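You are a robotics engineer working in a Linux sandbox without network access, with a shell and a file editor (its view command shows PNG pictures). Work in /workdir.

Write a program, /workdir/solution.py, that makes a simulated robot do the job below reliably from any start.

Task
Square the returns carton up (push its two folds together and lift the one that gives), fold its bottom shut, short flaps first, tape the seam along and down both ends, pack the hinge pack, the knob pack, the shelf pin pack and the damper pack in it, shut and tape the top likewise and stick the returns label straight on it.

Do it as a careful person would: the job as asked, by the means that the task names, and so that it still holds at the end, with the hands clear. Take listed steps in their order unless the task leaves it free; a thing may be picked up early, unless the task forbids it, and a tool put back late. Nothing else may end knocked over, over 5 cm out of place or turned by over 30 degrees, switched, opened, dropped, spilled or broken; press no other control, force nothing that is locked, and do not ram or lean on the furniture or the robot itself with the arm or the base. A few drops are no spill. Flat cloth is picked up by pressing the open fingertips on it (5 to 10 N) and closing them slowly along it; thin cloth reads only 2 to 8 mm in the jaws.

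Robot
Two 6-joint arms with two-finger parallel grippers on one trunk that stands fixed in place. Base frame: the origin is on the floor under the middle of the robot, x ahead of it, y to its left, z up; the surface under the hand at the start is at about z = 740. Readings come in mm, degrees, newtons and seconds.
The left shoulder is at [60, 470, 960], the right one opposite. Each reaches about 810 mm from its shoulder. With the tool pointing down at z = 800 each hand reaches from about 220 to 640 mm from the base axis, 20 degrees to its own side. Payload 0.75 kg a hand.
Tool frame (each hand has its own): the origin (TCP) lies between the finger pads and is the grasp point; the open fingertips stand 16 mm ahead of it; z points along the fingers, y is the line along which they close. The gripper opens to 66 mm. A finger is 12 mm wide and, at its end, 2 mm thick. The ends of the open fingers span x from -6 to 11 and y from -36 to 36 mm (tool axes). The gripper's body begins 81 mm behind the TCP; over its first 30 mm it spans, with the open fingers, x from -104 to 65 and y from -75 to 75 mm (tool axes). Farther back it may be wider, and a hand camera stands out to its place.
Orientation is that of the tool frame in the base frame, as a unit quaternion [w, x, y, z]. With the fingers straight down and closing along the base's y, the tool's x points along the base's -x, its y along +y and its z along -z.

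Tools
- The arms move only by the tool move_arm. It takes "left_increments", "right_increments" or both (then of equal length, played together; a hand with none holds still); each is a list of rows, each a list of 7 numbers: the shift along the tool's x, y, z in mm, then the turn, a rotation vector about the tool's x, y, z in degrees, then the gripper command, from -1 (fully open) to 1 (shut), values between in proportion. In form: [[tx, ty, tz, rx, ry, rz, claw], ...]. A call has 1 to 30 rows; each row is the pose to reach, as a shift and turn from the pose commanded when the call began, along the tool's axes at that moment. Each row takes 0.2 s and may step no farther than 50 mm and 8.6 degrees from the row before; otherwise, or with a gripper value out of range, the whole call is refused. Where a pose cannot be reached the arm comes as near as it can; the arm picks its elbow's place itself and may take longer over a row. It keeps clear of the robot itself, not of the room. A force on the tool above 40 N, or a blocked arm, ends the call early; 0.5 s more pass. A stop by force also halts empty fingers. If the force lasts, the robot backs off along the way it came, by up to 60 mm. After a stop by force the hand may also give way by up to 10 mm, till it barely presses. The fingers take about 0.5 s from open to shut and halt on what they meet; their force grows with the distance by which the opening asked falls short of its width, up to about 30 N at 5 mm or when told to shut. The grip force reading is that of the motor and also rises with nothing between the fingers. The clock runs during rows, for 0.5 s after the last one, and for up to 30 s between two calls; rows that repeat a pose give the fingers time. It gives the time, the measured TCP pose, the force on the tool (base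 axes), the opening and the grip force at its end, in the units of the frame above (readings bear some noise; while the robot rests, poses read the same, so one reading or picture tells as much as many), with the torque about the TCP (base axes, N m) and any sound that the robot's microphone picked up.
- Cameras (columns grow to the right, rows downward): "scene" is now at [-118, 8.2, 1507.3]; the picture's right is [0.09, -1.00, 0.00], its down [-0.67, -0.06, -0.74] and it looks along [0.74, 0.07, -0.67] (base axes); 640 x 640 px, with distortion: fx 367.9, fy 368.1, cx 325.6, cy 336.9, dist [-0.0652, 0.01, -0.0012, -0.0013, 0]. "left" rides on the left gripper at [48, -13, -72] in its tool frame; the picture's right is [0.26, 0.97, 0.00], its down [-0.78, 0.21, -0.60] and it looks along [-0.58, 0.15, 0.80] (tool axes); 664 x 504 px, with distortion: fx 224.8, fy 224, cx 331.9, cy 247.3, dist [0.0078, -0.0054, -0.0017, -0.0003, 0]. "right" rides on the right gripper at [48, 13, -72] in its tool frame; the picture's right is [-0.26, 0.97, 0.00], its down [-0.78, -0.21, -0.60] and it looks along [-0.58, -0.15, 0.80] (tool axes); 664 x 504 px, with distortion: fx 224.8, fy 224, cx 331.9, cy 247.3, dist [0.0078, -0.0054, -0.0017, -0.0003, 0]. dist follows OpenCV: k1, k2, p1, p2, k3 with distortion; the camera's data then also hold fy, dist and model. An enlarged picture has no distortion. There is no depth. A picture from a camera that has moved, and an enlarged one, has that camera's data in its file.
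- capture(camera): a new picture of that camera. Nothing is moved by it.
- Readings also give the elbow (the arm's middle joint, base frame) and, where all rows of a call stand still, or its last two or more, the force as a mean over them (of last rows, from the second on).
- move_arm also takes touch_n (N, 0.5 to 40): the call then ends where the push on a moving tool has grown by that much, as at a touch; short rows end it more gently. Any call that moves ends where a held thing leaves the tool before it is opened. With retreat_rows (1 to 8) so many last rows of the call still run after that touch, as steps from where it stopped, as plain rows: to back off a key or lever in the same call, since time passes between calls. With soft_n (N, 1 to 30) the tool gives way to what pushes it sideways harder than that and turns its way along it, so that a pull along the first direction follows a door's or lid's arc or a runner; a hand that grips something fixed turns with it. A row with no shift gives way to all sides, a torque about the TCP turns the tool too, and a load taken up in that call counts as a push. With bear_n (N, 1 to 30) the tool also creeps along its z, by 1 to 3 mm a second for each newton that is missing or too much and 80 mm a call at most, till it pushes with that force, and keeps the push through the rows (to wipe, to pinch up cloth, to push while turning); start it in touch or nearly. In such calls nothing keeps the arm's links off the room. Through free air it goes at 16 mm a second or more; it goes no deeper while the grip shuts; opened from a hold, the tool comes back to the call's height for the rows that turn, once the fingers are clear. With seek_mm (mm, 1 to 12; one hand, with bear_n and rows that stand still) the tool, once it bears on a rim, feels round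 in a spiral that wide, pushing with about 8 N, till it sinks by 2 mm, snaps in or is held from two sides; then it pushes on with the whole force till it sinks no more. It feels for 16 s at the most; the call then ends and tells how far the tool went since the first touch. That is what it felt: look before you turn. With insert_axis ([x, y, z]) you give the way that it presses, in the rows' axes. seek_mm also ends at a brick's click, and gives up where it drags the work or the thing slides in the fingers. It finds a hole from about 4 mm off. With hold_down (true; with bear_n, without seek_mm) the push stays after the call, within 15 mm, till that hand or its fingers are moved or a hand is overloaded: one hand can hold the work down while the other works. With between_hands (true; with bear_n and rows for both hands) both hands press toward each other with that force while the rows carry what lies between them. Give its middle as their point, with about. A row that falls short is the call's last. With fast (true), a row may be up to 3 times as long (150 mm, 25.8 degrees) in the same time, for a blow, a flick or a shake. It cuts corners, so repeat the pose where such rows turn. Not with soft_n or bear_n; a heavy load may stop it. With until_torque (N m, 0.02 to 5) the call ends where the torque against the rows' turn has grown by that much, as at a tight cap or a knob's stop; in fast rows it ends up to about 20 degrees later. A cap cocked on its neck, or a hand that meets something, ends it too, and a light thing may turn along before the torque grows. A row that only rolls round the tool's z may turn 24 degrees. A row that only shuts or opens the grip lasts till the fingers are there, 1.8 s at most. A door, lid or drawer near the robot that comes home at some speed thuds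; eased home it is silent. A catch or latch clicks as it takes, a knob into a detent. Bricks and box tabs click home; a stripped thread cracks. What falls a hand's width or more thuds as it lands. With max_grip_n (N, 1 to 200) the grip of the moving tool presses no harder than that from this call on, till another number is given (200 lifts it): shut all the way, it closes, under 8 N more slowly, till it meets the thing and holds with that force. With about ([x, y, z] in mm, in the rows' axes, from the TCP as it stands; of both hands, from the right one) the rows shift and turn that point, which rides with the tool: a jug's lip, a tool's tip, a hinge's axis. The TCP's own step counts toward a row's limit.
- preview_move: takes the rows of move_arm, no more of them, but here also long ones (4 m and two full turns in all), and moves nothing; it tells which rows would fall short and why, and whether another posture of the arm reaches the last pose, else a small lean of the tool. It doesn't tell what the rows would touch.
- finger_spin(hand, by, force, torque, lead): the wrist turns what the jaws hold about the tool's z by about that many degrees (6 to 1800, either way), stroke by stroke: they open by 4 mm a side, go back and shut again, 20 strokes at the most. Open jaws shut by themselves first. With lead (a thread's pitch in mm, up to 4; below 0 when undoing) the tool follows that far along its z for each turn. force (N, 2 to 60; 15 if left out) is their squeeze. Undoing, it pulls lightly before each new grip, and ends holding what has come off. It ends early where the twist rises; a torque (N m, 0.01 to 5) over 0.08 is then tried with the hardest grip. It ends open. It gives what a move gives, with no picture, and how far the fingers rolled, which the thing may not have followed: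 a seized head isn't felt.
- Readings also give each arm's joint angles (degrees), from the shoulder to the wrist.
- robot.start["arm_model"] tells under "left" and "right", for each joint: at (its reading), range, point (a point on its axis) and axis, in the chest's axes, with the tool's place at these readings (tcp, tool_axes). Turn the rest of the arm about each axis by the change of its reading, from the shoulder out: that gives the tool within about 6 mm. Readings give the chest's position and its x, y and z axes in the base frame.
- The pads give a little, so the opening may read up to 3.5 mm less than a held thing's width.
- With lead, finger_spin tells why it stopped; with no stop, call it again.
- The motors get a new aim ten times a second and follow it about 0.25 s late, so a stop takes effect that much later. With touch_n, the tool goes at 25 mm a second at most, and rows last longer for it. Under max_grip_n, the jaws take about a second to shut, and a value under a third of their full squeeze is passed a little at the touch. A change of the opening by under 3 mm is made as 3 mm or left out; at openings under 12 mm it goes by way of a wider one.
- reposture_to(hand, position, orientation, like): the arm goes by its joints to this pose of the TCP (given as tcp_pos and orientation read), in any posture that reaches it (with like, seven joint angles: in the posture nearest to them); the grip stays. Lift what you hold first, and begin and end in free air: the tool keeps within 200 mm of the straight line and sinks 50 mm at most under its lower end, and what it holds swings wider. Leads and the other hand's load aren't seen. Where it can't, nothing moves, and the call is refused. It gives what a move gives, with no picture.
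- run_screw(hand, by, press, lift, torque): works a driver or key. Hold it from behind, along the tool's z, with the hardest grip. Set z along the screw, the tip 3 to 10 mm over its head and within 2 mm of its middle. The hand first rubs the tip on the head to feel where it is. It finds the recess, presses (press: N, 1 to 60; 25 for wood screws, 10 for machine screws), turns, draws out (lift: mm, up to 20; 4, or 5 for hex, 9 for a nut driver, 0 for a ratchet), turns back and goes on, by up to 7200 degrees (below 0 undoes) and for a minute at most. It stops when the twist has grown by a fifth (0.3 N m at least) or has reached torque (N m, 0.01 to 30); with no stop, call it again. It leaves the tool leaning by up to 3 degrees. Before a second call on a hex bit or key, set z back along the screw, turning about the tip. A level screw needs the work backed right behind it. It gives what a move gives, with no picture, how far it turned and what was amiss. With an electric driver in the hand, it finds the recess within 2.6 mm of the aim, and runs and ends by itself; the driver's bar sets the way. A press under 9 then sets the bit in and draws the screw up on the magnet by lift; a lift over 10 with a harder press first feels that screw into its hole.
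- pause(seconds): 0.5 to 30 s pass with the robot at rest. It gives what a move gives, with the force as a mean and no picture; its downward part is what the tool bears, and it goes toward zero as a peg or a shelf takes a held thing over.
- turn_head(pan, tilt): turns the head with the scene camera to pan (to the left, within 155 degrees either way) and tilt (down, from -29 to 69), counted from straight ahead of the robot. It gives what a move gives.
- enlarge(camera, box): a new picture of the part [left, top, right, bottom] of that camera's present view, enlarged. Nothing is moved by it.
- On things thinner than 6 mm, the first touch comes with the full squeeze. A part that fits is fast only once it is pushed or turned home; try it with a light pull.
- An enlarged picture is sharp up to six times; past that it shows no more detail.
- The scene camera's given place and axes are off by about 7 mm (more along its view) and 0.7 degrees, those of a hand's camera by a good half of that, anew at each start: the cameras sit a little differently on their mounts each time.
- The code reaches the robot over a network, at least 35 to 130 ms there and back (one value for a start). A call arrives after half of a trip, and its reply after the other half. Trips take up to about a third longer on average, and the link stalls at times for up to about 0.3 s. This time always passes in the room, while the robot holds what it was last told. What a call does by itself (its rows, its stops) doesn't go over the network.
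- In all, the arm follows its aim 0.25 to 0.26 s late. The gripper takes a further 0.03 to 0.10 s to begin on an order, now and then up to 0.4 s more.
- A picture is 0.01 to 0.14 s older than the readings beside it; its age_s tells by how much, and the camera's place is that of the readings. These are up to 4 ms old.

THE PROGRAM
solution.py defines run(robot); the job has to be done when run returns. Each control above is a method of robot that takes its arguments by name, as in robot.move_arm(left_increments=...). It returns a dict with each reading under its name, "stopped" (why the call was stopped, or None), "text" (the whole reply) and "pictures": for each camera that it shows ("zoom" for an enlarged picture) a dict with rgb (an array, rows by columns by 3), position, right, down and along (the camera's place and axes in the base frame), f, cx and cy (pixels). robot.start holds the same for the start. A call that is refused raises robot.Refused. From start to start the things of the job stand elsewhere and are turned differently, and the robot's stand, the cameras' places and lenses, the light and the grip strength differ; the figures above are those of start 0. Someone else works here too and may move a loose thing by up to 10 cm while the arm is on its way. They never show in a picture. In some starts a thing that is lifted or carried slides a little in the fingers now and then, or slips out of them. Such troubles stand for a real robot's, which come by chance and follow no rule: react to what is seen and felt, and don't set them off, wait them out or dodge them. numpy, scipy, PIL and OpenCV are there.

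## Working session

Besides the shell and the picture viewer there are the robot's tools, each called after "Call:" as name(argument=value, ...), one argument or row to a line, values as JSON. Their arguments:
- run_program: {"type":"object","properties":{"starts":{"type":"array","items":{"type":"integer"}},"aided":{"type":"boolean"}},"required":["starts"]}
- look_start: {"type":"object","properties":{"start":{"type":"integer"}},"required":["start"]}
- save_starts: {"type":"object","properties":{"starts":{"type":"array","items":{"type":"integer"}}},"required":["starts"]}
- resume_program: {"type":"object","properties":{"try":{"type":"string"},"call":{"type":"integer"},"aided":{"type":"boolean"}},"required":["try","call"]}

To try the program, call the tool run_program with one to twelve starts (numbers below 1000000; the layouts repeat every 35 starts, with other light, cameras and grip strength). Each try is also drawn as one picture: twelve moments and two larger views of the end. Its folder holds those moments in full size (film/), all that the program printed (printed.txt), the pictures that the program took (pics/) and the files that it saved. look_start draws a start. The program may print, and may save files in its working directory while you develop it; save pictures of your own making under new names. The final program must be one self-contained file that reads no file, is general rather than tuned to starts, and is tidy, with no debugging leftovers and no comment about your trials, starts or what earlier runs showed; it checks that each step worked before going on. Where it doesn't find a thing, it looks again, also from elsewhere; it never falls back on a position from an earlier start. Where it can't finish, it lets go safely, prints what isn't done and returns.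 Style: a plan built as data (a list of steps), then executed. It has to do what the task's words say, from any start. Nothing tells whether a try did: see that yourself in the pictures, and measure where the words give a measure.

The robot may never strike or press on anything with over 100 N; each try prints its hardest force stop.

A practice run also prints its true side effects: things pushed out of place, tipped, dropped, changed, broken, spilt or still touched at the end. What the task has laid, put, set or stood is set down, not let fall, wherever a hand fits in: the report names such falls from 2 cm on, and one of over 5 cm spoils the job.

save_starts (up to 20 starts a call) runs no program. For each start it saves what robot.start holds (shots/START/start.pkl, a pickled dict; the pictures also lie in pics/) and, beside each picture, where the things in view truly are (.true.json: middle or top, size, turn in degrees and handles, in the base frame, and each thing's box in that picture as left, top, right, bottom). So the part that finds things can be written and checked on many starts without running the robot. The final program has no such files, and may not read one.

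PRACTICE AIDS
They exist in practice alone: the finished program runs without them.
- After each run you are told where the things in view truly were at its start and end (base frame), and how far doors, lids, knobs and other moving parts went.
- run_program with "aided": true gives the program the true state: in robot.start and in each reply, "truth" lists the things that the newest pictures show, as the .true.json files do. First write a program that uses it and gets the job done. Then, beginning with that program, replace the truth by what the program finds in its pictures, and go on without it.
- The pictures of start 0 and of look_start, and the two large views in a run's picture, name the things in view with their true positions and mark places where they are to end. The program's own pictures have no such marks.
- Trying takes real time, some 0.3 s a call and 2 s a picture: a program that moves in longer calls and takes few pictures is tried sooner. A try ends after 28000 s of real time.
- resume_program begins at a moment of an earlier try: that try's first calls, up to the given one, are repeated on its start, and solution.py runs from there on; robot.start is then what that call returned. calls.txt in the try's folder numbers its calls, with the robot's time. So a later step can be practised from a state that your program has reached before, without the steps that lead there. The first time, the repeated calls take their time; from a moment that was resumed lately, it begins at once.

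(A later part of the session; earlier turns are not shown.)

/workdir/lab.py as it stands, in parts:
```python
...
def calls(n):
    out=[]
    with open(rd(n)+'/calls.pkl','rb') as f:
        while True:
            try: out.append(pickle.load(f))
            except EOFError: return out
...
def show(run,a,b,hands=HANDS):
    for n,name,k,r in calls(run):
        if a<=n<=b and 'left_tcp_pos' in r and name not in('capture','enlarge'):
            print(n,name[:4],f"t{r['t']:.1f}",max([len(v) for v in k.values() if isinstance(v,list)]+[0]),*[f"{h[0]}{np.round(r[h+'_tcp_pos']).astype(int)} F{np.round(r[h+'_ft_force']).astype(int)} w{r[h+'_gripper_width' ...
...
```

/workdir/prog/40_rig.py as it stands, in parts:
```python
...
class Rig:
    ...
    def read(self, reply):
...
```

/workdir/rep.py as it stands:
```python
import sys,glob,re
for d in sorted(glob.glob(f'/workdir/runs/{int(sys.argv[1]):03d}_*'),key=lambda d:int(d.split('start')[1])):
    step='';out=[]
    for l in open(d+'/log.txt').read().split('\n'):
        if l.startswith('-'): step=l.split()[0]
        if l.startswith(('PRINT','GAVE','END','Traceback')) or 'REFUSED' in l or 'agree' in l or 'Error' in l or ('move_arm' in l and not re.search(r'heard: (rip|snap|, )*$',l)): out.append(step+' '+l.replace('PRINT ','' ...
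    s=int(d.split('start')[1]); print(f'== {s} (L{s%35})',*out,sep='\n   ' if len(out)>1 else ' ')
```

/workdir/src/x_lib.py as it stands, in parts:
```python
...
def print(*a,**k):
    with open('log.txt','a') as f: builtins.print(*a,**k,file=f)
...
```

```bash
cd /workdir && cat dev/harness.py dev/p.py dry.py; python3 rep.py 71
```

```text
# ======================================================= development harness
import base64, builtins, json, os, pickle, sys, time, traceback, types, zlib
from PIL import Image
np.set_printoptions(precision=1, suppress=True, linewidth=220)
_mod = types.ModuleType('sol'); sys.modules['sol'] = _mod
for _n, _c in list(globals().items()):
    if isinstance(_c, type) and _c.__module__ == Pose.__module__ and _n != 'Pose':
        _c.__module__ = 'sol'; setattr(_mod, _n, _c)
Pose.__module__ = 'sol'; _mod.Pose = Pose
Rig.__getstate__ = lambda s: {k: v for k, v in s.__dict__.items() if k != 'robot'}
View.__getstate__ = lambda s: {**{k: v for k, v in s.__dict__.items() if k in ('told', 'pose', 'lens', 'distortion', 'balance')}, 'value': np.zeros((len(s.value), 0))}
Rig.heard = ''; Job.gun_home = None; Job.pile_heights = {'hinge pack': 38, 'knob pack': 36}
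def log(*a):
    with open('log.txt', 'a') as f: builtins.print(*a, file=f)
class Spy:
    def __init__(s, robot, n=0):
        s.robot, s.n, s.start, s.Refused, s.t = robot, n, robot.start, robot.Refused, robot.start.get('t', 0)
        s.truth = {t['name']: t for t in robot.start.get('truth', [])}; s.picture = None; s.keep = False; s.fresh = []
    def __getattr__(s, name):
        def call(**k):
            s.n += 1
            try: r = getattr(s.robot, name)(**k)
            except s.robot.Refused as e:
                log(f'#{s.n} REFUSED {name}: {str(e)[:200]}'); raise
            s.t = r.get('t', s.t)
            if 'truth' in r: s.truth = {**s.truth, **{t['name']: t for t in r['truth']}}; s.fresh = [t['name'] for t in r['truth']]
            extra = [l for l in r['text'].split('\n') if l.strip() and not l.startswith(('t:', 'left_', 'right_', 'chest', 'head pan', 'right joints', 'left joints', 'stops so far'))]
            if extra and name not in ('capture', 'enlarge', 'turn_head'): log(f'#{s.n} {name}:', *[e[:200] for e in extra])
            for p in (r.get('pictures') or {}).values(): s.picture = p
            with open('calls.pkl', 'ab') as f: pickle.dump((s.n, name, k, {a: b for a, b in r.items() if a != 'pictures' or s.keep}), f)
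            return r
        return call
def true_carton(T):
    """pose (z toward the carton's top) and corner angle"""
    g = lambda n: T.get('returns carton' + n)
    pts = {}
    for w, d in (('front', (0, -1)), ('back', (0, 1)), ('left', (-1, 0)), ('right', (1, 0))):
        for e, u in (('top', 1), ('bottom', -1)):
            if g(f' {w} {e} flap'): pts[(d[0] * 121.8, d[1] * 86.8, u * (50.5 if d[1] else 46.9))] = g(f' {w} {e} flap')['pivot']
        t = g('' if w == 'front' else f' {w} wall')
        if t: pts[(d[0] * 121.8, d[1] * 86.8, 0)] = t['centre']
    if len(pts) < 4: return None
    A = np.array(list(pts)) * (-1, 1, 1); B = np.array(list(pts.values()), float)
    R = Rotation.align_vectors(B - B.mean(0), A - A.mean(0))[0].as_matrix()
    return Pose(B.mean(0) - R @ A.mean(0), R)
def tr(*names):
    T = SPY.truth
    log('    T', *[f"{''.join(w[:2] if w in('back',) else w[0] for w in k.split()[2:4])}={t['now']:.0f}" for k, t in sorted(T.items(), key=lambda kv: kv[0].split()[::-1]) if 'now' in t and abs(t['now']) > 2.5 and k in SPY.fresh and 'right wall' not in k and 'back wall' not in k],
        *[f"| {k.split()[-2][:3]}{k.split()[-1][:3]} {np.array(t['centre']).astype(int)} y{t['yaw']:.0f} t{t['tilt']:.0f}" for k, t in T.items() if k in ('returns carton',) + names])
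def st(note='', hands=HANDS):
    out = []
    for h in ([hands] if isinstance(hands, str) else hands):
        a = RIG.arms[h]
        out.append(f"{h[0]} {a.pose.p.round().astype(int)} e{(a.pose.p - a.target.p)} q{np.round(a.joints - a.goal, 1)} F{np.round(RIG.readings[h + '_ft_force']).astype(int)} w{RIG.width(h)}")
    log(f'#{SPY.n} t{SPY.t:.0f} {note}:', ' ; '.join(out))
def pic(name, at=None, span=500, camera='scene'):
    if at is not None and RIG.overview is None: RIG.look()
    v = RIG.look(camera, None if at is None else np.array(at, float), span)
    Image.fromarray(v.rgb).save(name + '.png'); pickle.dump((SPY.picture, v.pose, RIG.arms, SPY.truth), open(name + '.pkl', 'wb'))
    return v
def mark(name):
    os.makedirs('marks', exist_ok=True); pickle.dump((SPY.n, JOB), open(f'mark_{name}.pkl', 'wb')); log(f'== mark {name} #{SPY.n} t{SPY.t:.0f}')
_leg = Rig.leg
def _checked_leg(arm, state, waypoint):
    way = _leg(arm, state, waypoint); c, r = arm.balls(way[:, :6], None, NOTHING)
    for name, boxes in RIG.obstacles.items():
        g = min([(box_distance(b, c) - r).min() for b in boxes], default=99)
        if g < (-7 if name == 'table' else 2) and name != 'carton' and name not in JOB.packed and not (name in LOOKS and norm((JOB.places[name] @ BULKS[name][-2 if name == 'tape gun' else 0][0]) - c[:, 0]).min() < (95 if name == 'label' else 70) and (name not in PACKS or arm.opening > 55 or arm.opening == 22)): log(f'    !! #{SPY.n + 1} {arm.name} near {name}: {g:.0f}'); os.environ.get('B') and log('ball', [np.unravel_index((box_distance(b, c) - r).argmin(), c.shape[:2])[1] for b in boxes], [(box_distance(b, c) - r).min().round() for b in boxes], arm.pose_at(way[-1, :6]).p)
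    if strain(arm, way[-1, :6]) > 10.3: log(f'    !! #{SPY.n + 1} {arm.name} strain {strain(arm, way[-1, :6]):.1f}')
    return way
Rig.leg = staticmethod(_checked_leg)
_move = Rig.move
def _checked_move(s, *a, **k):
    out = _move(s, *a, **k); (c, r), (d, e) = *[a.balls(a.goal, None, NOTHING if a.load and not a.load[0] else None) for a in (s.left, s.right)],
    g = (norm(c[0][:, None] - d[0]) - r[:, None] - e).min()
    if g < 5: log(f'    !! #{SPY.n} arms {g:.0f} apart'); os.environ.get('B') and log(np.unravel_index((norm(c[0][:, None] - d[0]) - r[:, None] - e).argmin(), (len(r), len(e))), s.left.target.p, s.right.target.p)
    return out
Rig.move = _checked_move
KNOWN = {'left': [.45, .4, -.35, -3.0, .45, -1.5, 0, -2, 1.7, .2, 0, -.45], 'right': [.4, -.35, .3, -1.9, 1.6, -1.3, 5.5, 1, -1.7, -.2, -.1, .4]}
def run(robot):
    global SPY, JOB, RIG
    if STATE:
        n, JOB = pickle.loads(zlib.decompress(base64.b64decode(STATE))); SPY = Spy(robot, n); JOB.rig.robot = SPY; JOB.rig.read(robot.start)
    else:
        SPY = Spy(robot); JOB = Job(SPY)
    RIG = JOB.rig
    try: experiment(JOB, RIG)
    except Exception:
        log(traceback.format_exc()[-1500:])
        try: pic('fail'); tr()
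        except Exception: pass
def strain(arm, q):
    places, ax, links = arm.chain(q)
    t = sum(w * np.cross(ax[1], places[k] + links[k] @ p - places[1])[2] for k, p, w in LINK_WEIGHTS) / 1000
    return -t + (arm.torques(q, -arm.load[0] * Z, arm.load[1])[1] if arm.load else 0)
def carton_truth(T, near=-60):
    P = true_carton(T)
    if P is None: return None
    a = T['returns carton left wall']['now'] if 'returns carton left wall' in T else T.get('returns carton right wall', {'now': 180 - T.get('returns carton back wall', {'now': 90})['now']})['now']
    if abs(P.R[2, 2]) < .5 or P.p[2] < 780:
        b = T.get('returns carton back wall'); c = T.get('returns carton'); l = T.get('returns carton left wall')
        if c: e = turn(c['yaw'] * Z) @ X; p = np.array(c['centre']) + 85 * cos(a) * e
        elif b and l: e = unit((np.array(b['centre']) - l['centre']) * (1, 1, 0)); p = np.array(b['centre']) - 85 * cos(a) * e
        else: return None
        return Carton(Pose(p, axes(-np.cross(Z, e), x=e)), a)
    g = lambda w, e: T.get(f'returns carton {w} {e} flap', {})
    zs = {e: np.mean([g(w, e)['pivot'][2] for w in ('front', 'back', 'left', 'right') if g(w, e)] or [P.p[2]]) for e in ('top', 'bottom')}
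    end = max(zs, key=zs.get); Q = Pose(P.p, turn((wrap(P.yaw - near, 180) + near) * Z)); fl = np.zeros(4)
    mid = lambda w: np.mean([np.array(q) for q in [g(w, 'top').get('pivot'), g(w, 'bottom').get('pivot'), T.get('returns carton' + ('' if w == 'front' else f' {w} wall'), {}).get('centre')] if q is not None] or [np.full(3, np.nan)], 0)
    d, f = mid('right') - mid('left'), mid('back') - mid('front'); corner = a if end == 'bottom' else 180 - a
    if np.isfinite(d).all(): Q = Pose((mid('right') + mid('left')) / 2, turn((wrap(angle_of(*d[:2]) - near, 180) + near) * Z))
    elif np.isfinite(f).all(): Q = Pose((mid('back') + mid('front')) / 2, turn((wrap(angle_of(*f[:2]) - corner - near, 180) + near) * Z))
    for w in ('front', 'back', 'left', 'right'):
        if g(w, end): fl[int(round(angle_of(*(Q.inverse @ g(w, end)['pivot'])[:2]) / 90) + 1) % 4] = g(w, end)['now']
    out = Carton(Q, corner, fl, 0 if P.p[2] > 830 else 90); out.tilt = np.degrees(np.arccos(min(1, abs(P.R[2, 2])))); out.z = P.p[2]
    return out
def print(*a):
    log('PRINT', *a); builtins.print(*a)
    if sys.exc_info()[1] and not isinstance(sys.exc_info()[1], Trouble): log(traceback.format_exc()[-1500:])
def fresh(): return {k: SPY.truth[k] for k in getattr(SPY, 'fresh', [])}
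def true_place(name, T):
    k = {'tape gun': 'red tape gun', 'label': 'returns label'}.get(name, name)
    if k not in T: return None
    P = Pose(T[k]['centre'], turn((T[k]['yaw'] + 90 * (name == 'label')) * Z))
    return P @ Pose((141.5, -50, 0)) if name == 'tape gun' else P
def brief(P): return f'({P.p[0]:.0f},{P.p[1]:.0f},{P.yaw:.0f})'
def delta(A, B): return f'err({A.p[0] - B.p[0]:.1f},{A.p[1] - B.p[1]:.1f},{wrap(A.yaw - B.yaw, 180):.1f})'
def ints(a): return ','.join(f'{x:.0f}' for x in a)
if 'DRY' not in globals():
    _look = Rig.look
    def look(s, camera='scene', at=None, span=500):
        v = _look(s, camera, at, span); v.n = SPY.n
        ok, png = cv2.imencode('.png', v.rgb)
        with open('views.pkl', 'ab') as f: pickle.dump((SPY.n, camera, {**SPY.picture, 'rgb': png, 'balance': v.balance}, v.pose, {h: (a.joints, a.pose) for h, a in s.arms.items()}, fresh()), f)
        return v
    Rig.look = look
    _find = Job.find
    def find(s, name, *views):
        P = _find(s, name, *views); Q = true_place(name, SPY.truth)
        if s.rig.left.camera: log(f'  #{SPY.n} {name} {brief(P)}', Q and delta(P, Q) + '?' * (true_place(name, fresh()) is None))
        return P
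    Job.find = find
    _see = Job.see_carton
    def see(s, *g, **k):
        n0 = SPY.n; g = g or (s.carton,)
        with open('sees.pkl', 'ab') as f: pickle.dump((n0, g, k.get('hands', ())), f)
        C = _see(s, *g, **k); Q = carton_truth(fresh(), C.pose.yaw) if fresh() else None
        if s.rig.left.camera: log(f'  #{SPY.n} carton {brief(C.pose)} c{C.corner:.0f} [{ints(C.upper)}]', Q and f'{delta(C.pose, Q.pose)} c{Q.corner:.0f} [{ints(Q.upper)}]' + (f' TILT {Q.tilt:.0f}' if getattr(Q, 'tilt', 0) > 2 else ''))
        return C
    Job.see_carton = see
    _cal = calibrate
    def calibrate(job, *a):
        t = time.process_time(); _cal(job, *a); log(f'  cal {time.process_time() - t:.0f}s head', job.rig.head_error, *[f'\n   {h} {a.error} {a.camera.p}' for h, a in job.rig.arms.items()])
    _feel = feel_level
    def feel_level(rig, hand, pose):
        h = _feel(rig, hand, pose); log(f'  #{SPY.n} feel {hand} {h:.1f}'); return h
    _gun = see_gun_in_hand
    def see_gun_in_hand(job):
        _gun(job); h = job.held['right'][1]; d = gun_hold(48).inverse @ h; g = SPY.truth.get('red tape gun'); G = job.rig.right.pose @ h.inverse
        log(f'  #{SPY.n} hold', d.p, turn_of(d.R), 'w', job.rig.width('right'), *(('err', G @ vec(-141.5, 50, 0) - g['centre'], G @ vec(-235, 32, 0) - g['handles'][0]) if g else ()))
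    _lab = see_label
    def see_label(job, near):
        P = _lab(job, near); Q = true_place('label', fresh()); log(f'  #{SPY.n} label', P and delta(P, near), 'true', P and Q and delta(P, Q)); return P
    _chk = Job.check_carton
    def chk(s):
        try: _chk(s)
        finally: a = s.rig.last_view.agreement(s.carton.shape, 'brown'); a < .86 and log(f'  #{SPY.n} agree {a:.2f}')
    Job.check_carton = chk
    _mv = Rig.move
    def mv(s, *a, **k):
        h0 = len(s.heard); _mv(s, *a, **k); g = SPY.truth.get('red tape gun')
        if g and sys._getframe(1).f_code.co_name in ('stroke', 'run_gun') and s.right.effort.any() and 'right' in k:
            pose, hold = JOB.carton.pose, JOB.held['right'][1]; CT = carton_truth(SPY.truth if true_carton(fresh()) is None else fresh(), pose.yaw).pose; P = s.right.pose; G = pose.inverse @ P @ hold.inverse
            c, h = CT.inverse @ g['centre'] - G @ vec(-141.5, 50, 0), CT.inverse @ g['handles'][0] - G @ vec(-235, 32, 0)
            F, M = np.array(s.readings['right_ft_force']), np.array(s.readings['right_ft_torque'])
            f1 = (np.cross(P.p - s.right.shoulder, F) / 1000 + M)[2] / (np.cross((P @ hold.inverse).p - s.right.shoulder, pose.R[:, 0])[2] / 1000)
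            log(f"    ~{SPY.n} read {ints(G.p)} true {ints(G.p + c + 1.5 * (c - h))} t{g['tilt']} Fz{F[2]:.0f} F1 {f1:.1f} w{s.width('right')} {s.heard[h0:]}")
    Rig.move = mv
def experiment(job, rig):
    for i, step in enumerate(PLAN):
        if getattr(job, 'step', 0) <= i < UNTIL:
            log(f'-{i} {step[0]} #{SPY.n} t{SPY.t:.0f}')
            pickle.dump((SPY.n, JOB), open(f'mark_{i}.pkl', 'wb'))
            if not carry_out(job, *step): log('GAVE UP'); return
            job.step = i + 1
    pickle.dump((SPY.n, JOB), open(f'mark_{job.step}.pkl', 'wb')); log(f'END #{SPY.n} t{SPY.t:.0f}')
"""kinematic dry run of the plan with faked sight; usage: dry.py start..."""
import os,sys,json,glob,pickle,shutil,subprocess,re
if len(sys.argv)!=2 or sys.argv[1]=='all':
    from concurrent.futures import ThreadPoolExecutor as T
    for out in T(2).map(lambda n:subprocess.run([sys.executable,__file__,str(n)],capture_output=True,text=True,env={**os.environ,'OMP_NUM_THREADS':'1'}),range(35) if sys.argv[1]=='all' else sys.argv[1:]): print((out.stdout+out.stderr[-600:]).strip())
    sys.exit()
N=int(sys.argv[1]); D=f'/tmp/dry{N}'; shutil.rmtree(D,ignore_errors=True); os.makedirs(D); os.chdir(D)
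DRY=True; STATE=None; UNTIL=int(os.environ.get('U',99))
exec(open('/workdir/lab.py').read().replace('log=print\n',''))
exec(compile(open('/workdir/dev/p.py').read(),'/workdir/dev/p.py','exec'))
def print(*a): log('PRINT',*a); os.environ.get('V') and log(traceback.format_exc()[-900:].replace('Traceback',''))
ATTEMPTS=1
S0=pickle.load(open(f'/workdir/shots/{N}/start.pkl','rb')); L0=layout_of(N); V0=View(S0['pictures']['scene'])
L0['tape gun']=L0['tape gun'] or find_on_table(V0,**LOOKS['tape gun'])
class Fake:
    class Refused(Exception): pass
    def __init__(s):
        s.A={h:Arm(h) for h in HANDS}; s.t=0
        s.q={h:np.delete(S0[h+'_joint angles'],2) for h in HANDS}; s.w={h:66 for h in HANDS}; s.start=s.reply()
    def reply(s,**k):
        r=dict(t=s.t,stopped=None,text='',**k)
        for h in HANDS:
            q=s.q[h]+s.A[h].lag(s.q[h],np.zeros(6)) if 'RIG' not in globals() else RIG.arms[h].goal
            P=s.A[h].nominal(q); w=s.w[h]
            if 'JOB' in globals():
                for n,Q in JOB.places.items():
                    if n!='label' and (JOB.held.get(h,[0])[0]==n or norm(Q@(vec(-182,31,0) if n=='tape gun' else 10*Z)-RIG.arms[h].target.p)<27): w=max(w,22 if n=='tape gun' else PACKS[n][1][1])
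            r.update({h+'_tcp_pos':P.p,h+'_orientation':np.roll(Rotation.from_matrix(P.R).as_quat(),1),h+'_joint angles':np.insert(q,2,0),h+'_gripper_width':round(w),h+'_ft_force':[0,0,0],h+'_ft_torque':[0,0,0],h+'_grip_force':0})
        return r
    def go(s,h,P,near):
        Q=s.A[h].nominal_postures(P); assert Q,('out of reach',h,P.p)
        q=min(Q,key=lambda q:abs(q-near).sum())
        if abs(q[4])<5 and abs(s.q[h][4])>=5 and np.any(RIG.arms[h].effort): log(f'    !! #{SPY.n} {h} singular')
        s.q[h]=q
    def reposture_to(s,hand,position,orientation,like):
        s.go(hand,Pose(position,Rotation.from_quat(np.roll(orientation,-1)).as_matrix()),np.delete(like,2)); s.t+=1; return s.reply()
    def move_arm(s,**k):
        for h in HANDS:
            P=s.A[h].nominal(s.q[h]); last=P; rows=k.get(h+'_increments',[]); assert len(rows)<=30
            for row in rows:
                n=P.nudged(row[:6]); assert norm(n.p-last.p)<50 and norm(turn_of(last.R.T@n.R))<8.6,'row too long'; last=n
                s.go(h,n,s.q[h]); s.w[h]=(1-row[6])*33
            if rows: T=.2*len(rows)+.7
        s.t+=T; return s.reply()
    def pause(s,**k): s.t+=k.get('seconds',1); return s.reply()
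    turn_head=pause
class FakeView:
    def shows(s,c,p): return np.ones(len(p),bool)
    def silhouette(s,shape): return np.ones((50,50),bool)
    def agreement(s,*a): return 1
    def mask(s,c): return np.ones((50,50))
def _look(s,*a,**k): s.last_view=FakeView(); return s.last_view
Rig.look=_look
Job.find=lambda s,name,*v,**k: s.note(name,s.places.get(name) or L0[name])
def _see(s,*g,**k):
    if s.carton is None: return s.note_carton(Carton(L0['carton'],FLAT))
    f=sys._getframe(1)
    if f.f_code.co_name=='draw_near' and 'left' in f.f_locals: g=[s.carton.but(pose=Pose(f.f_locals['goal'].p,(f.f_locals['goal'] if TWO else s.carton.pose).R))]
    C=s.note_carton((g or [s.carton])[0]); pts=np.vstack([p@(np.array([(x,0,z) for x in np.linspace(-.5,.5,9) for z in (-.5,0,.5)])*z) for p,z in C.plates])
    for n,b in s.rig.obstacles.items():
        if n not in ('table','carton') and n not in s.packed and getattr(s,'step',0)>2 and gap_to(b,pts)<10: log(f'    !! #0 carton near {n}: {gap_to(b,pts):.0f}')
    return C
Job.see_carton=_see; Carton.fitted=lambda s,v:s
_lf=leaflet_in
leaflet_in=lambda v:[(Pose((min(L0['tape gun'].p[0]+165,800)+105,-300,TABLE+150)),(200,760,300))]
def calibrate(job,*a):
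    r=np.random.default_rng(N+int(os.environ.get('S',0)))
    for arm in job.rig.arms.values(): arm.error=r.normal(size=12)*vec(.5,.5,.5,2.5,1.5,1.5,3,3,2,.2,.2,.4)
feel_level=lambda rig,hand,pose:(rig.move(**{hand:pose}),0)[1]
see_gun_in_hand=lambda job: job.note_held('right','tape gun',gun_hold(48))
see_label=lambda job,near: near
_sw=swing_over
def swing_over(job,hands,poses,force):
    loc=job.carton.pose.inverse@np.vstack([p@(np.array([(x,0,z) for x in np.linspace(-.5,.5,9) for z in (-.5,0,.5)])*z) for p,z in job.carton.plates])
    pts=np.vstack([(P+15*Z)@loc for P in poses])
    for n,b in job.rig.obstacles.items():
        if n not in ('table','carton') and gap_to(b,pts)<22: log(f'    !! #0 swing near {n}: {gap_to(b,pts):.0f}')
    _sw(job,hands,poses,force)
_carry=carry
def carry(job,lift,*a): log('CARRY',lift.hand,lift.name,lift.hold.p,a[-2].p); return _carry(job,lift,*a)
_drag=drag
def drag(rig,*a,**k): globals()['TWO']=len(k)>1; log('DRAG',*[(h,w[0].p,w[1].p) for h,w in k.items()]); _drag(rig,*a,**k)
if os.environ.get('M'):
    _r=np.random.default_rng(N*100+int(os.environ.get('S',0))); _when=[_r.integers(0,2)]; ATTEMPTS=2
    for k in PACKS: L0[k]=L0[k]+np.r_[_r.normal(size=2)*4,0]
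    def shake(job,name):
        _when[0]-=1
        if _when[0]==-1:
            for _ in range(200):
                a=_r.uniform(0,360); P=job.places[name].slid((*(_r.uniform(40,100)*vec(cos(a),sin(a))),_r.normal()*8))
                if gap_to(others_than(job,name),footprint(name,P))>8 and 240<P.p[0]<640 and P.p[1]<400 and min(norm((P.p-a.shoulder)[:2]) for a in job.rig.arms.values())<680: break
            job.note(name,P); raise Trouble('MOVED')
    _c2=carry; _p2=plan_drag
    def carry(job,lift,*a): shake(job,lift.name); return _c2(job,lift,*a)
    def plan_drag(job,name): w=_p2(job,name); w and shake(job,name); return w
    PLAN[2:13]=[('x',lambda job:job.note_carton(Carton(job.spots['bench']+np.r_[_r.normal(size=2)*5+(5,0),0],92,lower=90)))]*11; UNTIL=17
    _pr=print
    def print(*a):
        if 'MOVED' not in a[0]: _pr(*a); pickle.dump((0,JOB),open('stuck.pkl','wb'))
import signal
def _alarm(*a): raise Trouble('slow')
signal.signal(signal.SIGALRM,_alarm); signal.alarm(70)
run(Fake())
L=open('log.txt').read()
if os.environ.get('V'): builtins.print(L)
else:
    W={}; step=0
    for l in L.split('Traceback')[0].split('\n'):
        if l.startswith('-'): step=l[1:].split()[0]
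        if '!!' in l:
            t=re.sub(r'\s*!! #\d+ ','',l); key=(step,re.sub(r'-?[\d.]+','',t)); v=[float(x) for x in re.findall(r'-?[\d.]+',t)]
            W[key]=(max if 'strain' in t else min)(W.get(key,v),v)
    builtins.print(N,'c%d'%L.count('CARRY')+'d%d'%L.count('DRAG'),*[f"{s}:{k.replace(' near','').replace(' pack','').replace(':','').replace('left','L').replace('right','R').strip()}{v[0] if v else ''};" for (s,k),v in W.items()],*[l for l in L.split('\n') if l.startswith(('PRINT','END'))],L[len(L.split('Traceback')[0]):].strip().split('\n')[-1][-200:])
== 175 (L0) -24 END #475 t1142
== 176 (L1)
   -13 #274 move_arm: stopped in row 5 (left hand): the held thing left the tool; the commanded pose is now the measured one
   -13 pack the hinge pack: a move ended early (stopped in row 5 (left hand): the held thing left the tool; the commanded pose is now the
   -13 #322 move_arm: stopped in row 5 (left hand): the held thing left the tool; the commanded pose is now the measured one
   -13 pack the hinge pack: a move ended early (stopped in row 5 (left hand): the held thing left the tool; the commanded pose is now the
   -13 pack the hinge pack: there is no way to put the hinge pack in the carton
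   -13 pack the hinge pack: there is no way to put the hinge pack in the carton
   -13 #448 move_arm: stopped in row 5 (left hand): the held thing left the tool; the commanded pose is now the measured one
   -13 pack the hinge pack: a move ended early (stopped in row 5 (left hand): the held thing left the tool; the commanded pose is now the
   -13 pack the hinge pack: there is no way to put the hinge pack in the carton
   -13 GAVE UP
== 178 (L3)
   -10 #250 move_arm: heard: thud stopped in row 26 (right hand): the held thing left the tool; the commanded pose is now the measured on
   -10 tape the bottom: a move ended early (stopped in row 26 (right hand): the held thing left the tool; the commanded pose is now the m
   -22 #473 move_arm: heard: thud stopped in row 16 (right hand): the held thing left the tool; the commanded pose is now the measured on
   -22 tape the top: a move ended early (stopped in row 16 (right hand): the held thing left the tool; the commanded pose is now the meas
   -24 END #531 t1262
== 180 (L5)
   -1 make room for the carton: there is no way to move the damper pack aside
   -1 make room for the carton: there is no way to move the damper pack aside
   -1 make room for the carton: there is no way to move the damper pack aside
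   -1 make room for the carton: there is no way to move the damper pack aside
   -1 make room for the carton: there is no way to move the damper pack aside
   -1 make room for the carton: there is no way to move the damper pack aside
   -1 GAVE UP
== 183 (L8)
   -3 #100 move_arm: stopped in row 6 (right hand): the force on the tool passed its limit at 40 N (the readings are from after the stop
   -3 square the carton up: a move ended early (stopped in row 6 (right hand): the force on the tool passed its limit at 40 N (the readi
   -3 #104 move_arm: heard: thud
   -4 stand it bottom up: the carton has not come square
   -4 stand it bottom up: the carton is not to be seen as it should be
   -4 stand it bottom up: the carton has not come square
   -4 stand it bottom up: the carton is not to be seen as it should be
   -4 stand it bottom up: the carton is not to be seen as it should be
   -4 stand it bottom up: the right hand cannot reach [443. -16. 909.]
   -4 GAVE UP
== 184 (L9)
   -1 make room for the carton: the shelf pin pack has been moved
   -10 #178 move_arm: stopped in row 6 (right hand): the held thing left the tool; the commanded pose is now the measured one
   -10 tape the bottom: a move ended early (stopped in row 6 (right hand): the held thing left the tool; the commanded pose is now the me
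   -22 #466 move_arm: heard: thud stopped in row 23 (right hand): the held thing left the tool; the commanded pose is now the measured on
   -22 tape the top: a move ended early (stopped in row 23 (right hand): the held thing left the tool; the commanded pose is now the meas
   -23 stick the label on: the label feeder has been moved
   -23 stick the label on: the label feeder has been moved
   -23 stick the label on: the label feeder has been moved
   -23 stick the label on: the label feeder has been moved
   -23 stick the label on: the label feeder has been moved
   -23 stick the label on: the label feeder has been moved
   -23 GAVE UP
== 185 (L10) -24 END #495 t1158
== 186 (L11)
   -10 tape the bottom: the tape gun has been moved
   -10 tape the bottom: the tape gun has been moved
   -10 tape the bottom: the tape gun has been moved
   -10 tape the bottom: the tape gun has been moved
   -10 tape the bottom: the tape gun has been moved
   -10 tape the bottom: the tape gun has been moved
   -10 GAVE UP
== 187 (L12)
   -18 #356 move_arm: stopped in row 10 (left hand): the held thing left the tool; the commanded pose is now the measured one
   -18 fold the far long flap of the top over them: a move ended early (stopped in row 10 (left hand): the held thing left the tool; the 
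   -22 #413 move_arm: stopped in row 8 (right hand): the held thing left the tool; the commanded pose is now the measured one
   -22 tape the top: a move ended early (stopped in row 8 (right hand): the held thing left the tool; the commanded pose is now the measu
   -24 END #516 t1195
== 189 (L14) -24 END #464 t1101
== 197 (L22)
   -22 #412 agree 0.86
   -24 END #487 t1159
== 201 (L26) -24 END #483 t1118
```

```bash
cd /workdir && ls runs/071_start183 runs/071_start180 runs/071_start176; nproc; free -g; df -h /workdir; cat runs/071_start183/log.txt | head -120
```

```text
runs/071_start176:
calls.pkl
calls.txt
film.png
log.txt
mark_0.pkl
mark_1.pkl
mark_10.pkl
mark_11.pkl
mark_12.pkl
mark_13.pkl
mark_2.pkl
mark_3.pkl
mark_4.pkl
mark_5.pkl
mark_6.pkl
mark_7.pkl
mark_8.pkl
mark_9.pkl
printed.txt
sees.pkl
solution.py

runs/071_start180:
calls.pkl
calls.txt
film.png
log.txt
mark_0.pkl
mark_1.pkl
printed.txt
sees.pkl
solution.py
views.pkl

runs/071_start183:
calls.pkl
calls.txt
film.png
log.txt
mark_0.pkl
mark_1.pkl
mark_2.pkl
mark_3.pkl
mark_4.pkl
printed.txt
sees.pkl
solution.py
2
               total        used        free      shared  buff/cache   available
Mem:               3           0           3           0           0           3
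Swap:              0           0           0
Filesystem      Size  Used Avail Use% Mounted on
/dev/vda        252G  2.9G   79G   4% /
-0 look the table over #0 t0
  #40 carton (494,-229,-88) c3 [-1,-2,2,0] None
  #40 hinge pack (318,86,97) None
  #40 knob pack (526,249,94) None
  #40 shelf pin pack (516,68,26) None
  #40 damper pack (400,230,38) None
  #40 tape gun (626,-599,10) None
  #40 label (638,95,13) None
  cal 21s head [13.4 15.5 13.6  0.6 -0.8  0.3] 
   left [ 0.6  0.3  0.2 -3.6  1.1  0.5  2.5  2.6 -0.3  0.2 -0.7 -0.3] [ 49.6 -13.  -73.8] 
   right [-0.1 -0.1  0.1  1.2  0.1 -4.2  2.5  1.5 -0.6 -0.  -0.4 -0.1] [ 45.3   8.7 -71.9]
-1 make room for the carton #40 t88
  #42 hinge pack (318,88,97) None
  #51 hinge pack (294,306,-90) None
  #54 feel left 1.8
  #57 shelf pin pack (415,142,26) None
  #59 shelf pin pack (414,143,26) None
  #67 shelf pin pack (295,201,-91) None
-2 draw the flat carton within reach #67 t166
  #68 carton (493,-229,-87) c3 [0,-2,1,0] None
  #72 feel right 3.3
  #75 carton (397,-232,-72) c3 [0,-2,1,0] None
  #78 feel left 4.4
  #81 feel right 3.0
  #84 carton (397,-238,-86) c3 [0,-2,1,0] None
-3 square the carton up #84 t203
  #85 carton (397,-238,-86) c3 [0,-2,1,0] None
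  #88 carton (396,-238,-86) c4 [1,-1,1,0] None
  #90 feel left 4.2
  #92 feel right -1.4
  #98 carton (401,-194,-86) c60 [-1,-0,1,0] None
#100 move_arm: stopped in row 6 (right hand): the force on the tool passed its limit at 40 N (the readings are from after the stop); the commanded pose is now the measured one
PRINT square the carton up: a move ended early (stopped in row 6 (right hand): the force on the tool passed its limit at 40 N (the readings are from after the stop); the commanded pose is now the measured one)
#104 move_arm: heard: thud
  #108 carton (424,-135,-92) c27 [-2,-1,0,-1] None
  #109 tape gun (626,-600,10) None
  #110 hinge pack (295,307,-90) None
  #111 knob pack (526,249,94) None
  #112 shelf pin pack (295,201,-91) None
  #113 damper pack (400,230,38) None
  #114 carton (424,-135,-92) c26 [-3,-1,-1,-2] None
  #117 carton (424,-135,-92) c26 [-3,-1,-1,-2] None
  #119 feel left 4.3
  #125 carton (426,-99,-92) c55 [-3,-1,-1,-1] None
  #139 carton (441,-50,-92) c85 [-3,-1,-1,-1] None
-4 stand it bottom up #139 t313
  #140 carton (424,-119,-93) c25 [-3,-1,-1,-2] None
  #143 carton (425,-119,-92) c25 [-3,-2,-1,-2] None
  #145 feel left 4.2
  #151 carton (428,-79,-92) c59 [-3,-1,-1,-1] None
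  #160 carton (380,-124,177) c70 [-3,-1,-1,-2] None
PRINT stand it bottom up: the carton has not come square
  #163 carton (428,-101,-93) c25 [-3,-1,-1,-2] None
  #164 tape gun (626,-600,10) None
  #165 hinge pack (295,307,-90) None
  #166 knob pack (526,249,94) None
  #167 shelf pin pack (295,201,-91) None
  #168 damper pack (400,230,38) None
  #169 carton (428,-101,-93) c25 [-4,-2,-1,-2] None
  #172 carton (428,-101,-93) c25 [-4,-2,-1,-2] None
  #174 feel left 4.5
  #180 carton (431,-61,-93) c59 [-3,-1,-1,-1] None
  #194 carton (445,-23,-93) c80 [-4,-2,-1,-2] None
PRINT stand it bottom up: the carton is not to be seen as it should be
  #245 carton (441,-94,-90) c2 [-5,-2,-1,-2] None
  #246 tape gun (626,-600,10) None
  #247 hinge pack (295,307,-90) None
  #248 knob pack (526,249,94) None
  #249 shelf pin pack (295,201,-91) None
  #250 damper pack (400,230,38) None
  #251 carton (430,-92,-93) c10 [-3,-2,-1,-3] None
  #254 carton (429,-92,-93) c10 [-3,-3,-1,-3] None
  #256 feel left 4.0
  #262 carton (436,-45,-93) c59 [-3,-2,-1,-1] None
  #270 carton (381,-42,-3) c117 [-3,-1,-1,-3] None
PRINT stand it bottom up: the carton has not come square
  #273 carton (435,-72,-93) c16 [-3,-2,-1,-3] None
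  #274 tape gun (626,-600,10) None
  #275 hinge pack (295,307,-90) None
  #276 knob pack (526,249,94) None
  #277 shelf pin pack (295,201,-91) None
  #278 damper pack (400,230,38) None
  #279 carton (435,-72,-93) c16 [-3,-2,-2,-3] None
  #282 carton (435,-72,-93) c16 [-3,-2,-2,-3] None
  #284 feel left 4.2
  #290 carton (440,-29,-93) c59 [-3,-1,-2,-2] None
  #304 carton (454,0,-94) c91 [-3,-3,-2,-2] None
PRINT stand it bottom up: the carton is not to be seen as it should be
  #355 carton (437,-56,-93) c12 [-3,-3,-2,-2] None
  #356 tape gun (626,-600,10) None
  #357 hinge pack (295,307,-90) None
  #358 knob pack (526,249,94) None
  #359 shelf pin pack (295,201,-91) None
  #360 damper pack (400,230,38) None
  #361 carton (437,-56,-93) c12 [-3,-2,-3,-3] None
  #364 carton (437,-56,-93) c12 [-3,-2,-3,-3] None
  #366 feel left 4.1
  #372 carton (441,-10,-93) c59 [-3,-1,-3,-1] None
  #386 carton (456,7,-94) c95 [-3,-2,-3,-2] None
PRINT stand it bottom up: the carton is not to be seen as it should be
  #437 carton (442,-37,-93) c13 [-3,-2,-3,-3] None
  #438 tape gun (626,-600,10) None
  #439 hinge pack (295,307,-90) None
  #440 knob pack (526,249,94) None
  #441 shelf pin pack (294,206,93) None
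  #442 damper pack (400,230,38) None
  #443 carton (442,-37,-93) c13 [-3,-2,-3,-3] None
  #446 carton (442,-38,-93) c13 [-3,-2,-3,-3] None
  #448 feel left 4.2
  #454 carton (447,8,-93) c60 [-3,-1,-3,-1] None
PRINT stand it bottom up: the right hand cannot reach [443. -16. 909.]
  #462 carton (447,-19,-93) c16 [-3,-2,-3,-2] None
  #463 tape gun (626,-600,10) None
  #464 hinge pack (295,307,-90) None
  #465 knob pack (526,249,94) None
  #466 shelf pin pack (291,216,100) None
  #467 damper pack (400,230,39) None
GAVE UP
```

```bash
cd /workdir && python3 - <<'E'
exec(open('lab.py').read())
show((71,183),85,107)
for n,name,k,r in calls((71,183)):
    if n==100:
        print(r['text'])
        print(np.round(k['right_increments'],1)[:10]); print(np.round(k['left_increments'],1)[:10])
print()
show((71,183),118,139)
E
```

```text
86 move t207.1 7 l[383 -20 806] F[ 6 -7 -3] w39.8 g0.1 r[ 385 -378  827] F[ 0  0 -4] w30.4 g0.0  
87 move t211.2 17 l[383 -19 806] F[ 4 -6 -3] w39.8 g0.0 r[ 408 -470  803] F[-4  1  2] w50.2 g0.1  
89 move t213.2 4 l[383 -16 766] F[-3  5  4] w39.8 g0.1 r[ 408 -471  762] F[ 1 -1  3] w50.2 g0.1  
90 move t214.6 4 l[387 -19 766] F[-5  8 11] w39.2 g0.1 r[ 408 -471  762] F[ 1 -1  2] w50.2 g0.0  
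91 move t216.0 4 l[387 -19 766] F[-5  8 11] w39.4 g0.0 r[ 408 -471  756] F[-4  0 12] w49.8 g0.1  
92 move t217.4 4 l[387 -19 766] F[-5  7 11] w39.4 g0.1 r[ 408 -471  756] F[-6  0 18] w49.2 g0.2  
93 move t219.0 5 l[388 -31 766] F[-6  8  5] w39.8 g0.0 r[ 407 -452  758] F[ 4  0 -3] w50.2 g0.0  
94 move t221.2 8 l[389 -32 767] F[-2 18  3] w40.0 g0.6 r[ 407 -451  759] F[  3 -17  -3] w50.4 g0.2  
95 move t224.1 11 l[389 -33 767] F[-6 20  4] w40.0 g0.3 r[ 407 -449  784] F[  1 -16  -3] w50.4 g0.7  
96 move t228.0 16 l[390 -33 766] F[-2  6  7] w39.8 g0.1 r[ 406 -367  903] F[-1 -7  4] w50.6 g0.9  
97 move t229.3 3 l[388 -20 768] F[ 6 -6 -6] w40.0 g0.1 r[ 404 -363  903] F[-1 -1 -1] w50.4 g0.3  
99 move t233.1 11 l[409 -29 802] F[-6 15  4] w40.0 g0.8 r[ 407 -371  904] F[-2 -7  4] w50.4 g0.3  
100 move t234.8 25 l[400 -27 809] F[-4  4  0] w40.0 g0.6 r[ 406 -337  915] F[ 3  0 -1] w50.4 g0.1 stopped in row 6 (right hand): the force on the tool passed its limit  
101 repo t235.6 7 l[401 -27 809] F[ 0  1 -2] w39.8 g0.1 r[ 407 -337  915] F[ 1  0 -1] w50.2 g0.1  
102 repo t236.4 7 l[401 -27 809] F[ 2 -1 -1] w39.8 g0.1 r[ 407 -338  915] F[2 0 0] w50.4 g0.5  
103 move t238.3 6 l[401 -27 809] F[ 0  0 -2] w40.0 g0.0 r[ 407 -339  981] F[ 1  0 -3] w62.4 g0.0  
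104 move t243.8 24 l[ 369  470 1122] F[6 0 3] w39.8 g0.0 r[ 407 -339  981] F[ 1  0 -3] w62.4 g0.1  thud
105 repo t244.6 7 l[ 369  470 1122] F[-1  0  0] w39.8 g0.1 r[ 407 -339  981] F[ 0  0 -2] w62.4 g0.0  
106 move t248.7 17 l[ 369  470 1122] F[-1  1 -1] w39.8 g0.0 r[ 370 -470 1120] F[ 1  0 -3] w62.4 g0.1  
107 repo t249.5 7 l[ 369  470 1122] F[ 0 -1 -2] w39.8 g0.1 r[ 370 -470 1120] F[ 0  0 -2] w62.4 g0.1  
t: 234.8
left_tcp_pos: [399.8, -27.3, 809.2]
left_orientation: [0.376, 0.557, 0.656, -0.343]
left_ft_force: [-3.6, 3.6, 0.2]
left_ft_torque: [-0.16, 0.12, -0.08]
left_gripper_width: 40.0
left_grip_force: 0.6
left_joint angles: [45.6, 45.0, 0.0, 93.4, 111.0, 34.4, -133.0]
left_elbow: [237.9, 288.0, 1130.0]
right_tcp_pos: [406.5, -336.6, 915.0]
right_orientation: [-0.001, 0.709, -0.705, 0.012]
right_ft_force: [3.1, 0.5, -1.0]
right_ft_torque: [0.08, -0.03, -0.02]
right_gripper_width: 50.4
right_grip_force: 0.1
right_joint angles: [21.7, 8.0, 0.0, 108.5, -1.4, 62.8, -68.0]
right_elbow: [154.0, -432.9, 1249.2]
left joints allow a turn about the tool's z of: [40.0, -300.0]
right joints allow a turn about the tool's z of: [240.0, -100.0]
chest position: [0.2, -0.1, 960.1]
chest axes: [[1.0, 0.0, 0.0], [0.0, 1.0, 0.0], [0.0, 0.0, 1.0]]
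head pan, tilt: [-10.1, 52.1]
stops so far: 1, the hardest at 40 N
stopped in row 6 (right hand): the force on the tool passed its limit at 40 N (the readings are from after the stop); the commanded pose is now the measured one
[[  -5.2    1.1   -0.4    0.1   -0.3   -0.6   -0.5]
 [ -17.1    2.5   -4.     0.    -0.5   -0.9   -0.5]
 [ -29.7    3.8   -7.    -0.4   -0.4   -0.8   -0.5]
 [ -42.9    5.3   -6.1   -1.1   -0.2   -0.7   -0.5]
 [ -56.4    6.1   -9.7   -1.1   -0.2   -0.7   -0.5]
 [ -70.3    7.   -11.7   -1.1   -0.2   -0.6   -0.5]
 [ -84.2    8.   -12.7   -1.    -0.3   -0.6   -0.5]
 [ -98.2    9.   -12.6   -1.    -0.3   -0.5   -0.5]
 [-112.1   10.   -11.    -1.    -0.3   -0.5   -0.5]
 [-125.9   11.1   -8.9   -1.    -0.4   -0.4   -0.5]]
[[ -3.2  -5.7   2.5   0.6  -0.2   0.3  -0.2]
 [-12.3  -7.8  -3.3   0.7  -1.2   0.9  -0.2]
 [-14.9  -5.7 -11.2   0.4  -1.6   1.1  -0.2]
 [-12.   -4.7 -15.5   0.3  -1.6   1.1  -0.2]
 [ -9.1  -3.7 -19.7   0.2  -1.5   1.1  -0.2]
 [ -6.5  -2.8 -23.7   0.1  -1.5   1.1  -0.2]
 [ -3.9  -1.9 -27.6   0.1  -1.4   1.1  -0.2]
 [ -1.4  -1.2 -31.4  -0.   -1.4   1.1  -0.2]
 [  1.2  -0.5 -35.3  -0.1  -1.3   1.1  -0.2]
 [  3.7   0.2 -39.2  -0.1  -1.3   1.1  -0.2]]

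118 move t263.9 4 l[435  76 765] F[-3  3  4] w39.8 g0.1 r[ 414 -360  830] F[0 0 3] w50.4 g0.0  
119 move t265.4 4 l[437  75 765] F[-13  13  17] w38.6 g0.1 r[ 414 -360  830] F[1 0 3] w50.4 g0.0  
120 move t267.0 5 l[438  63 769] F[-6  7  7] w39.6 g0.2 r[ 414 -341  824] F[-4 -3  0] w50.4 g0.0  
121 move t268.8 6 l[438  63 769] F[-6 13  8] w39.6 g0.0 r[ 416 -341  825] F[ -6 -11   4] w50.2 g0.0  
122 move t270.0 3 l[438  63 769] F[-6 13  8] w39.6 g0.0 r[ 416 -341  825] F[ -6 -10   4] w50.2 g0.0  
123 move t273.1 12 l[440  64 769] F[-3  8  7] w39.6 g0.0 r[ 423 -274  904] F[-7 -9  8] w50.4 g0.2  
124 move t274.3 3 l[437  73 771] F[ 7 -5 -3] w40.0 g0.6 r[ 421 -272  900] F[-3 -4  1] w50.4 g0.0  
126 move t277.6 9 l[442  50 809] F[-4  3  2] w39.8 g0.1 r[ 419 -268  899] F[-4 -3  0] w50.4 g0.0  
127 move t283.5 26 l[441  93 811] F[ 4 -2 -5] w39.8 g0.1 r[ 420 -118  906] F[-5 -7 -2] w50.4 g0.0  
128 move t285.7 8 l[444  86 808] F[-4  3  2] w39.8 g0.0 r[ 422 -190  921] F[6 6 0] w50.4 g0.0  
130 move t291.8 22 l[ 370  471 1121] F[ 0  0 -3] w39.8 g0.0 r[ 422 -190  921] F[ 6  5 -1] w50.4 g0.1  
131 move t295.6 16 l[ 370  471 1121] F[ 0  0 -3] w39.8 g0.1 r[ 370 -469 1121] F[5 1 2] w50.4 g0.0  
135 move t303.4 21 l[ 465  320 1064] F[-1  0  2] w39.8 g0.1 r[ 370 -469 1121] F[5 0 2] w50.4 g0.0  
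136 move t308.4 21 l[285  63 971] F[0 0 3] w39.8 g0.0 r[ 370 -469 1121] F[5 1 3] w50.4 g0.2  
138 move t312.6 14 l[ 310   76 1030] F[-3  5 -1] w39.8 g0.1 r[ 370 -469 1121] F[ 4 -1  2] w50.4 g0.1  
```

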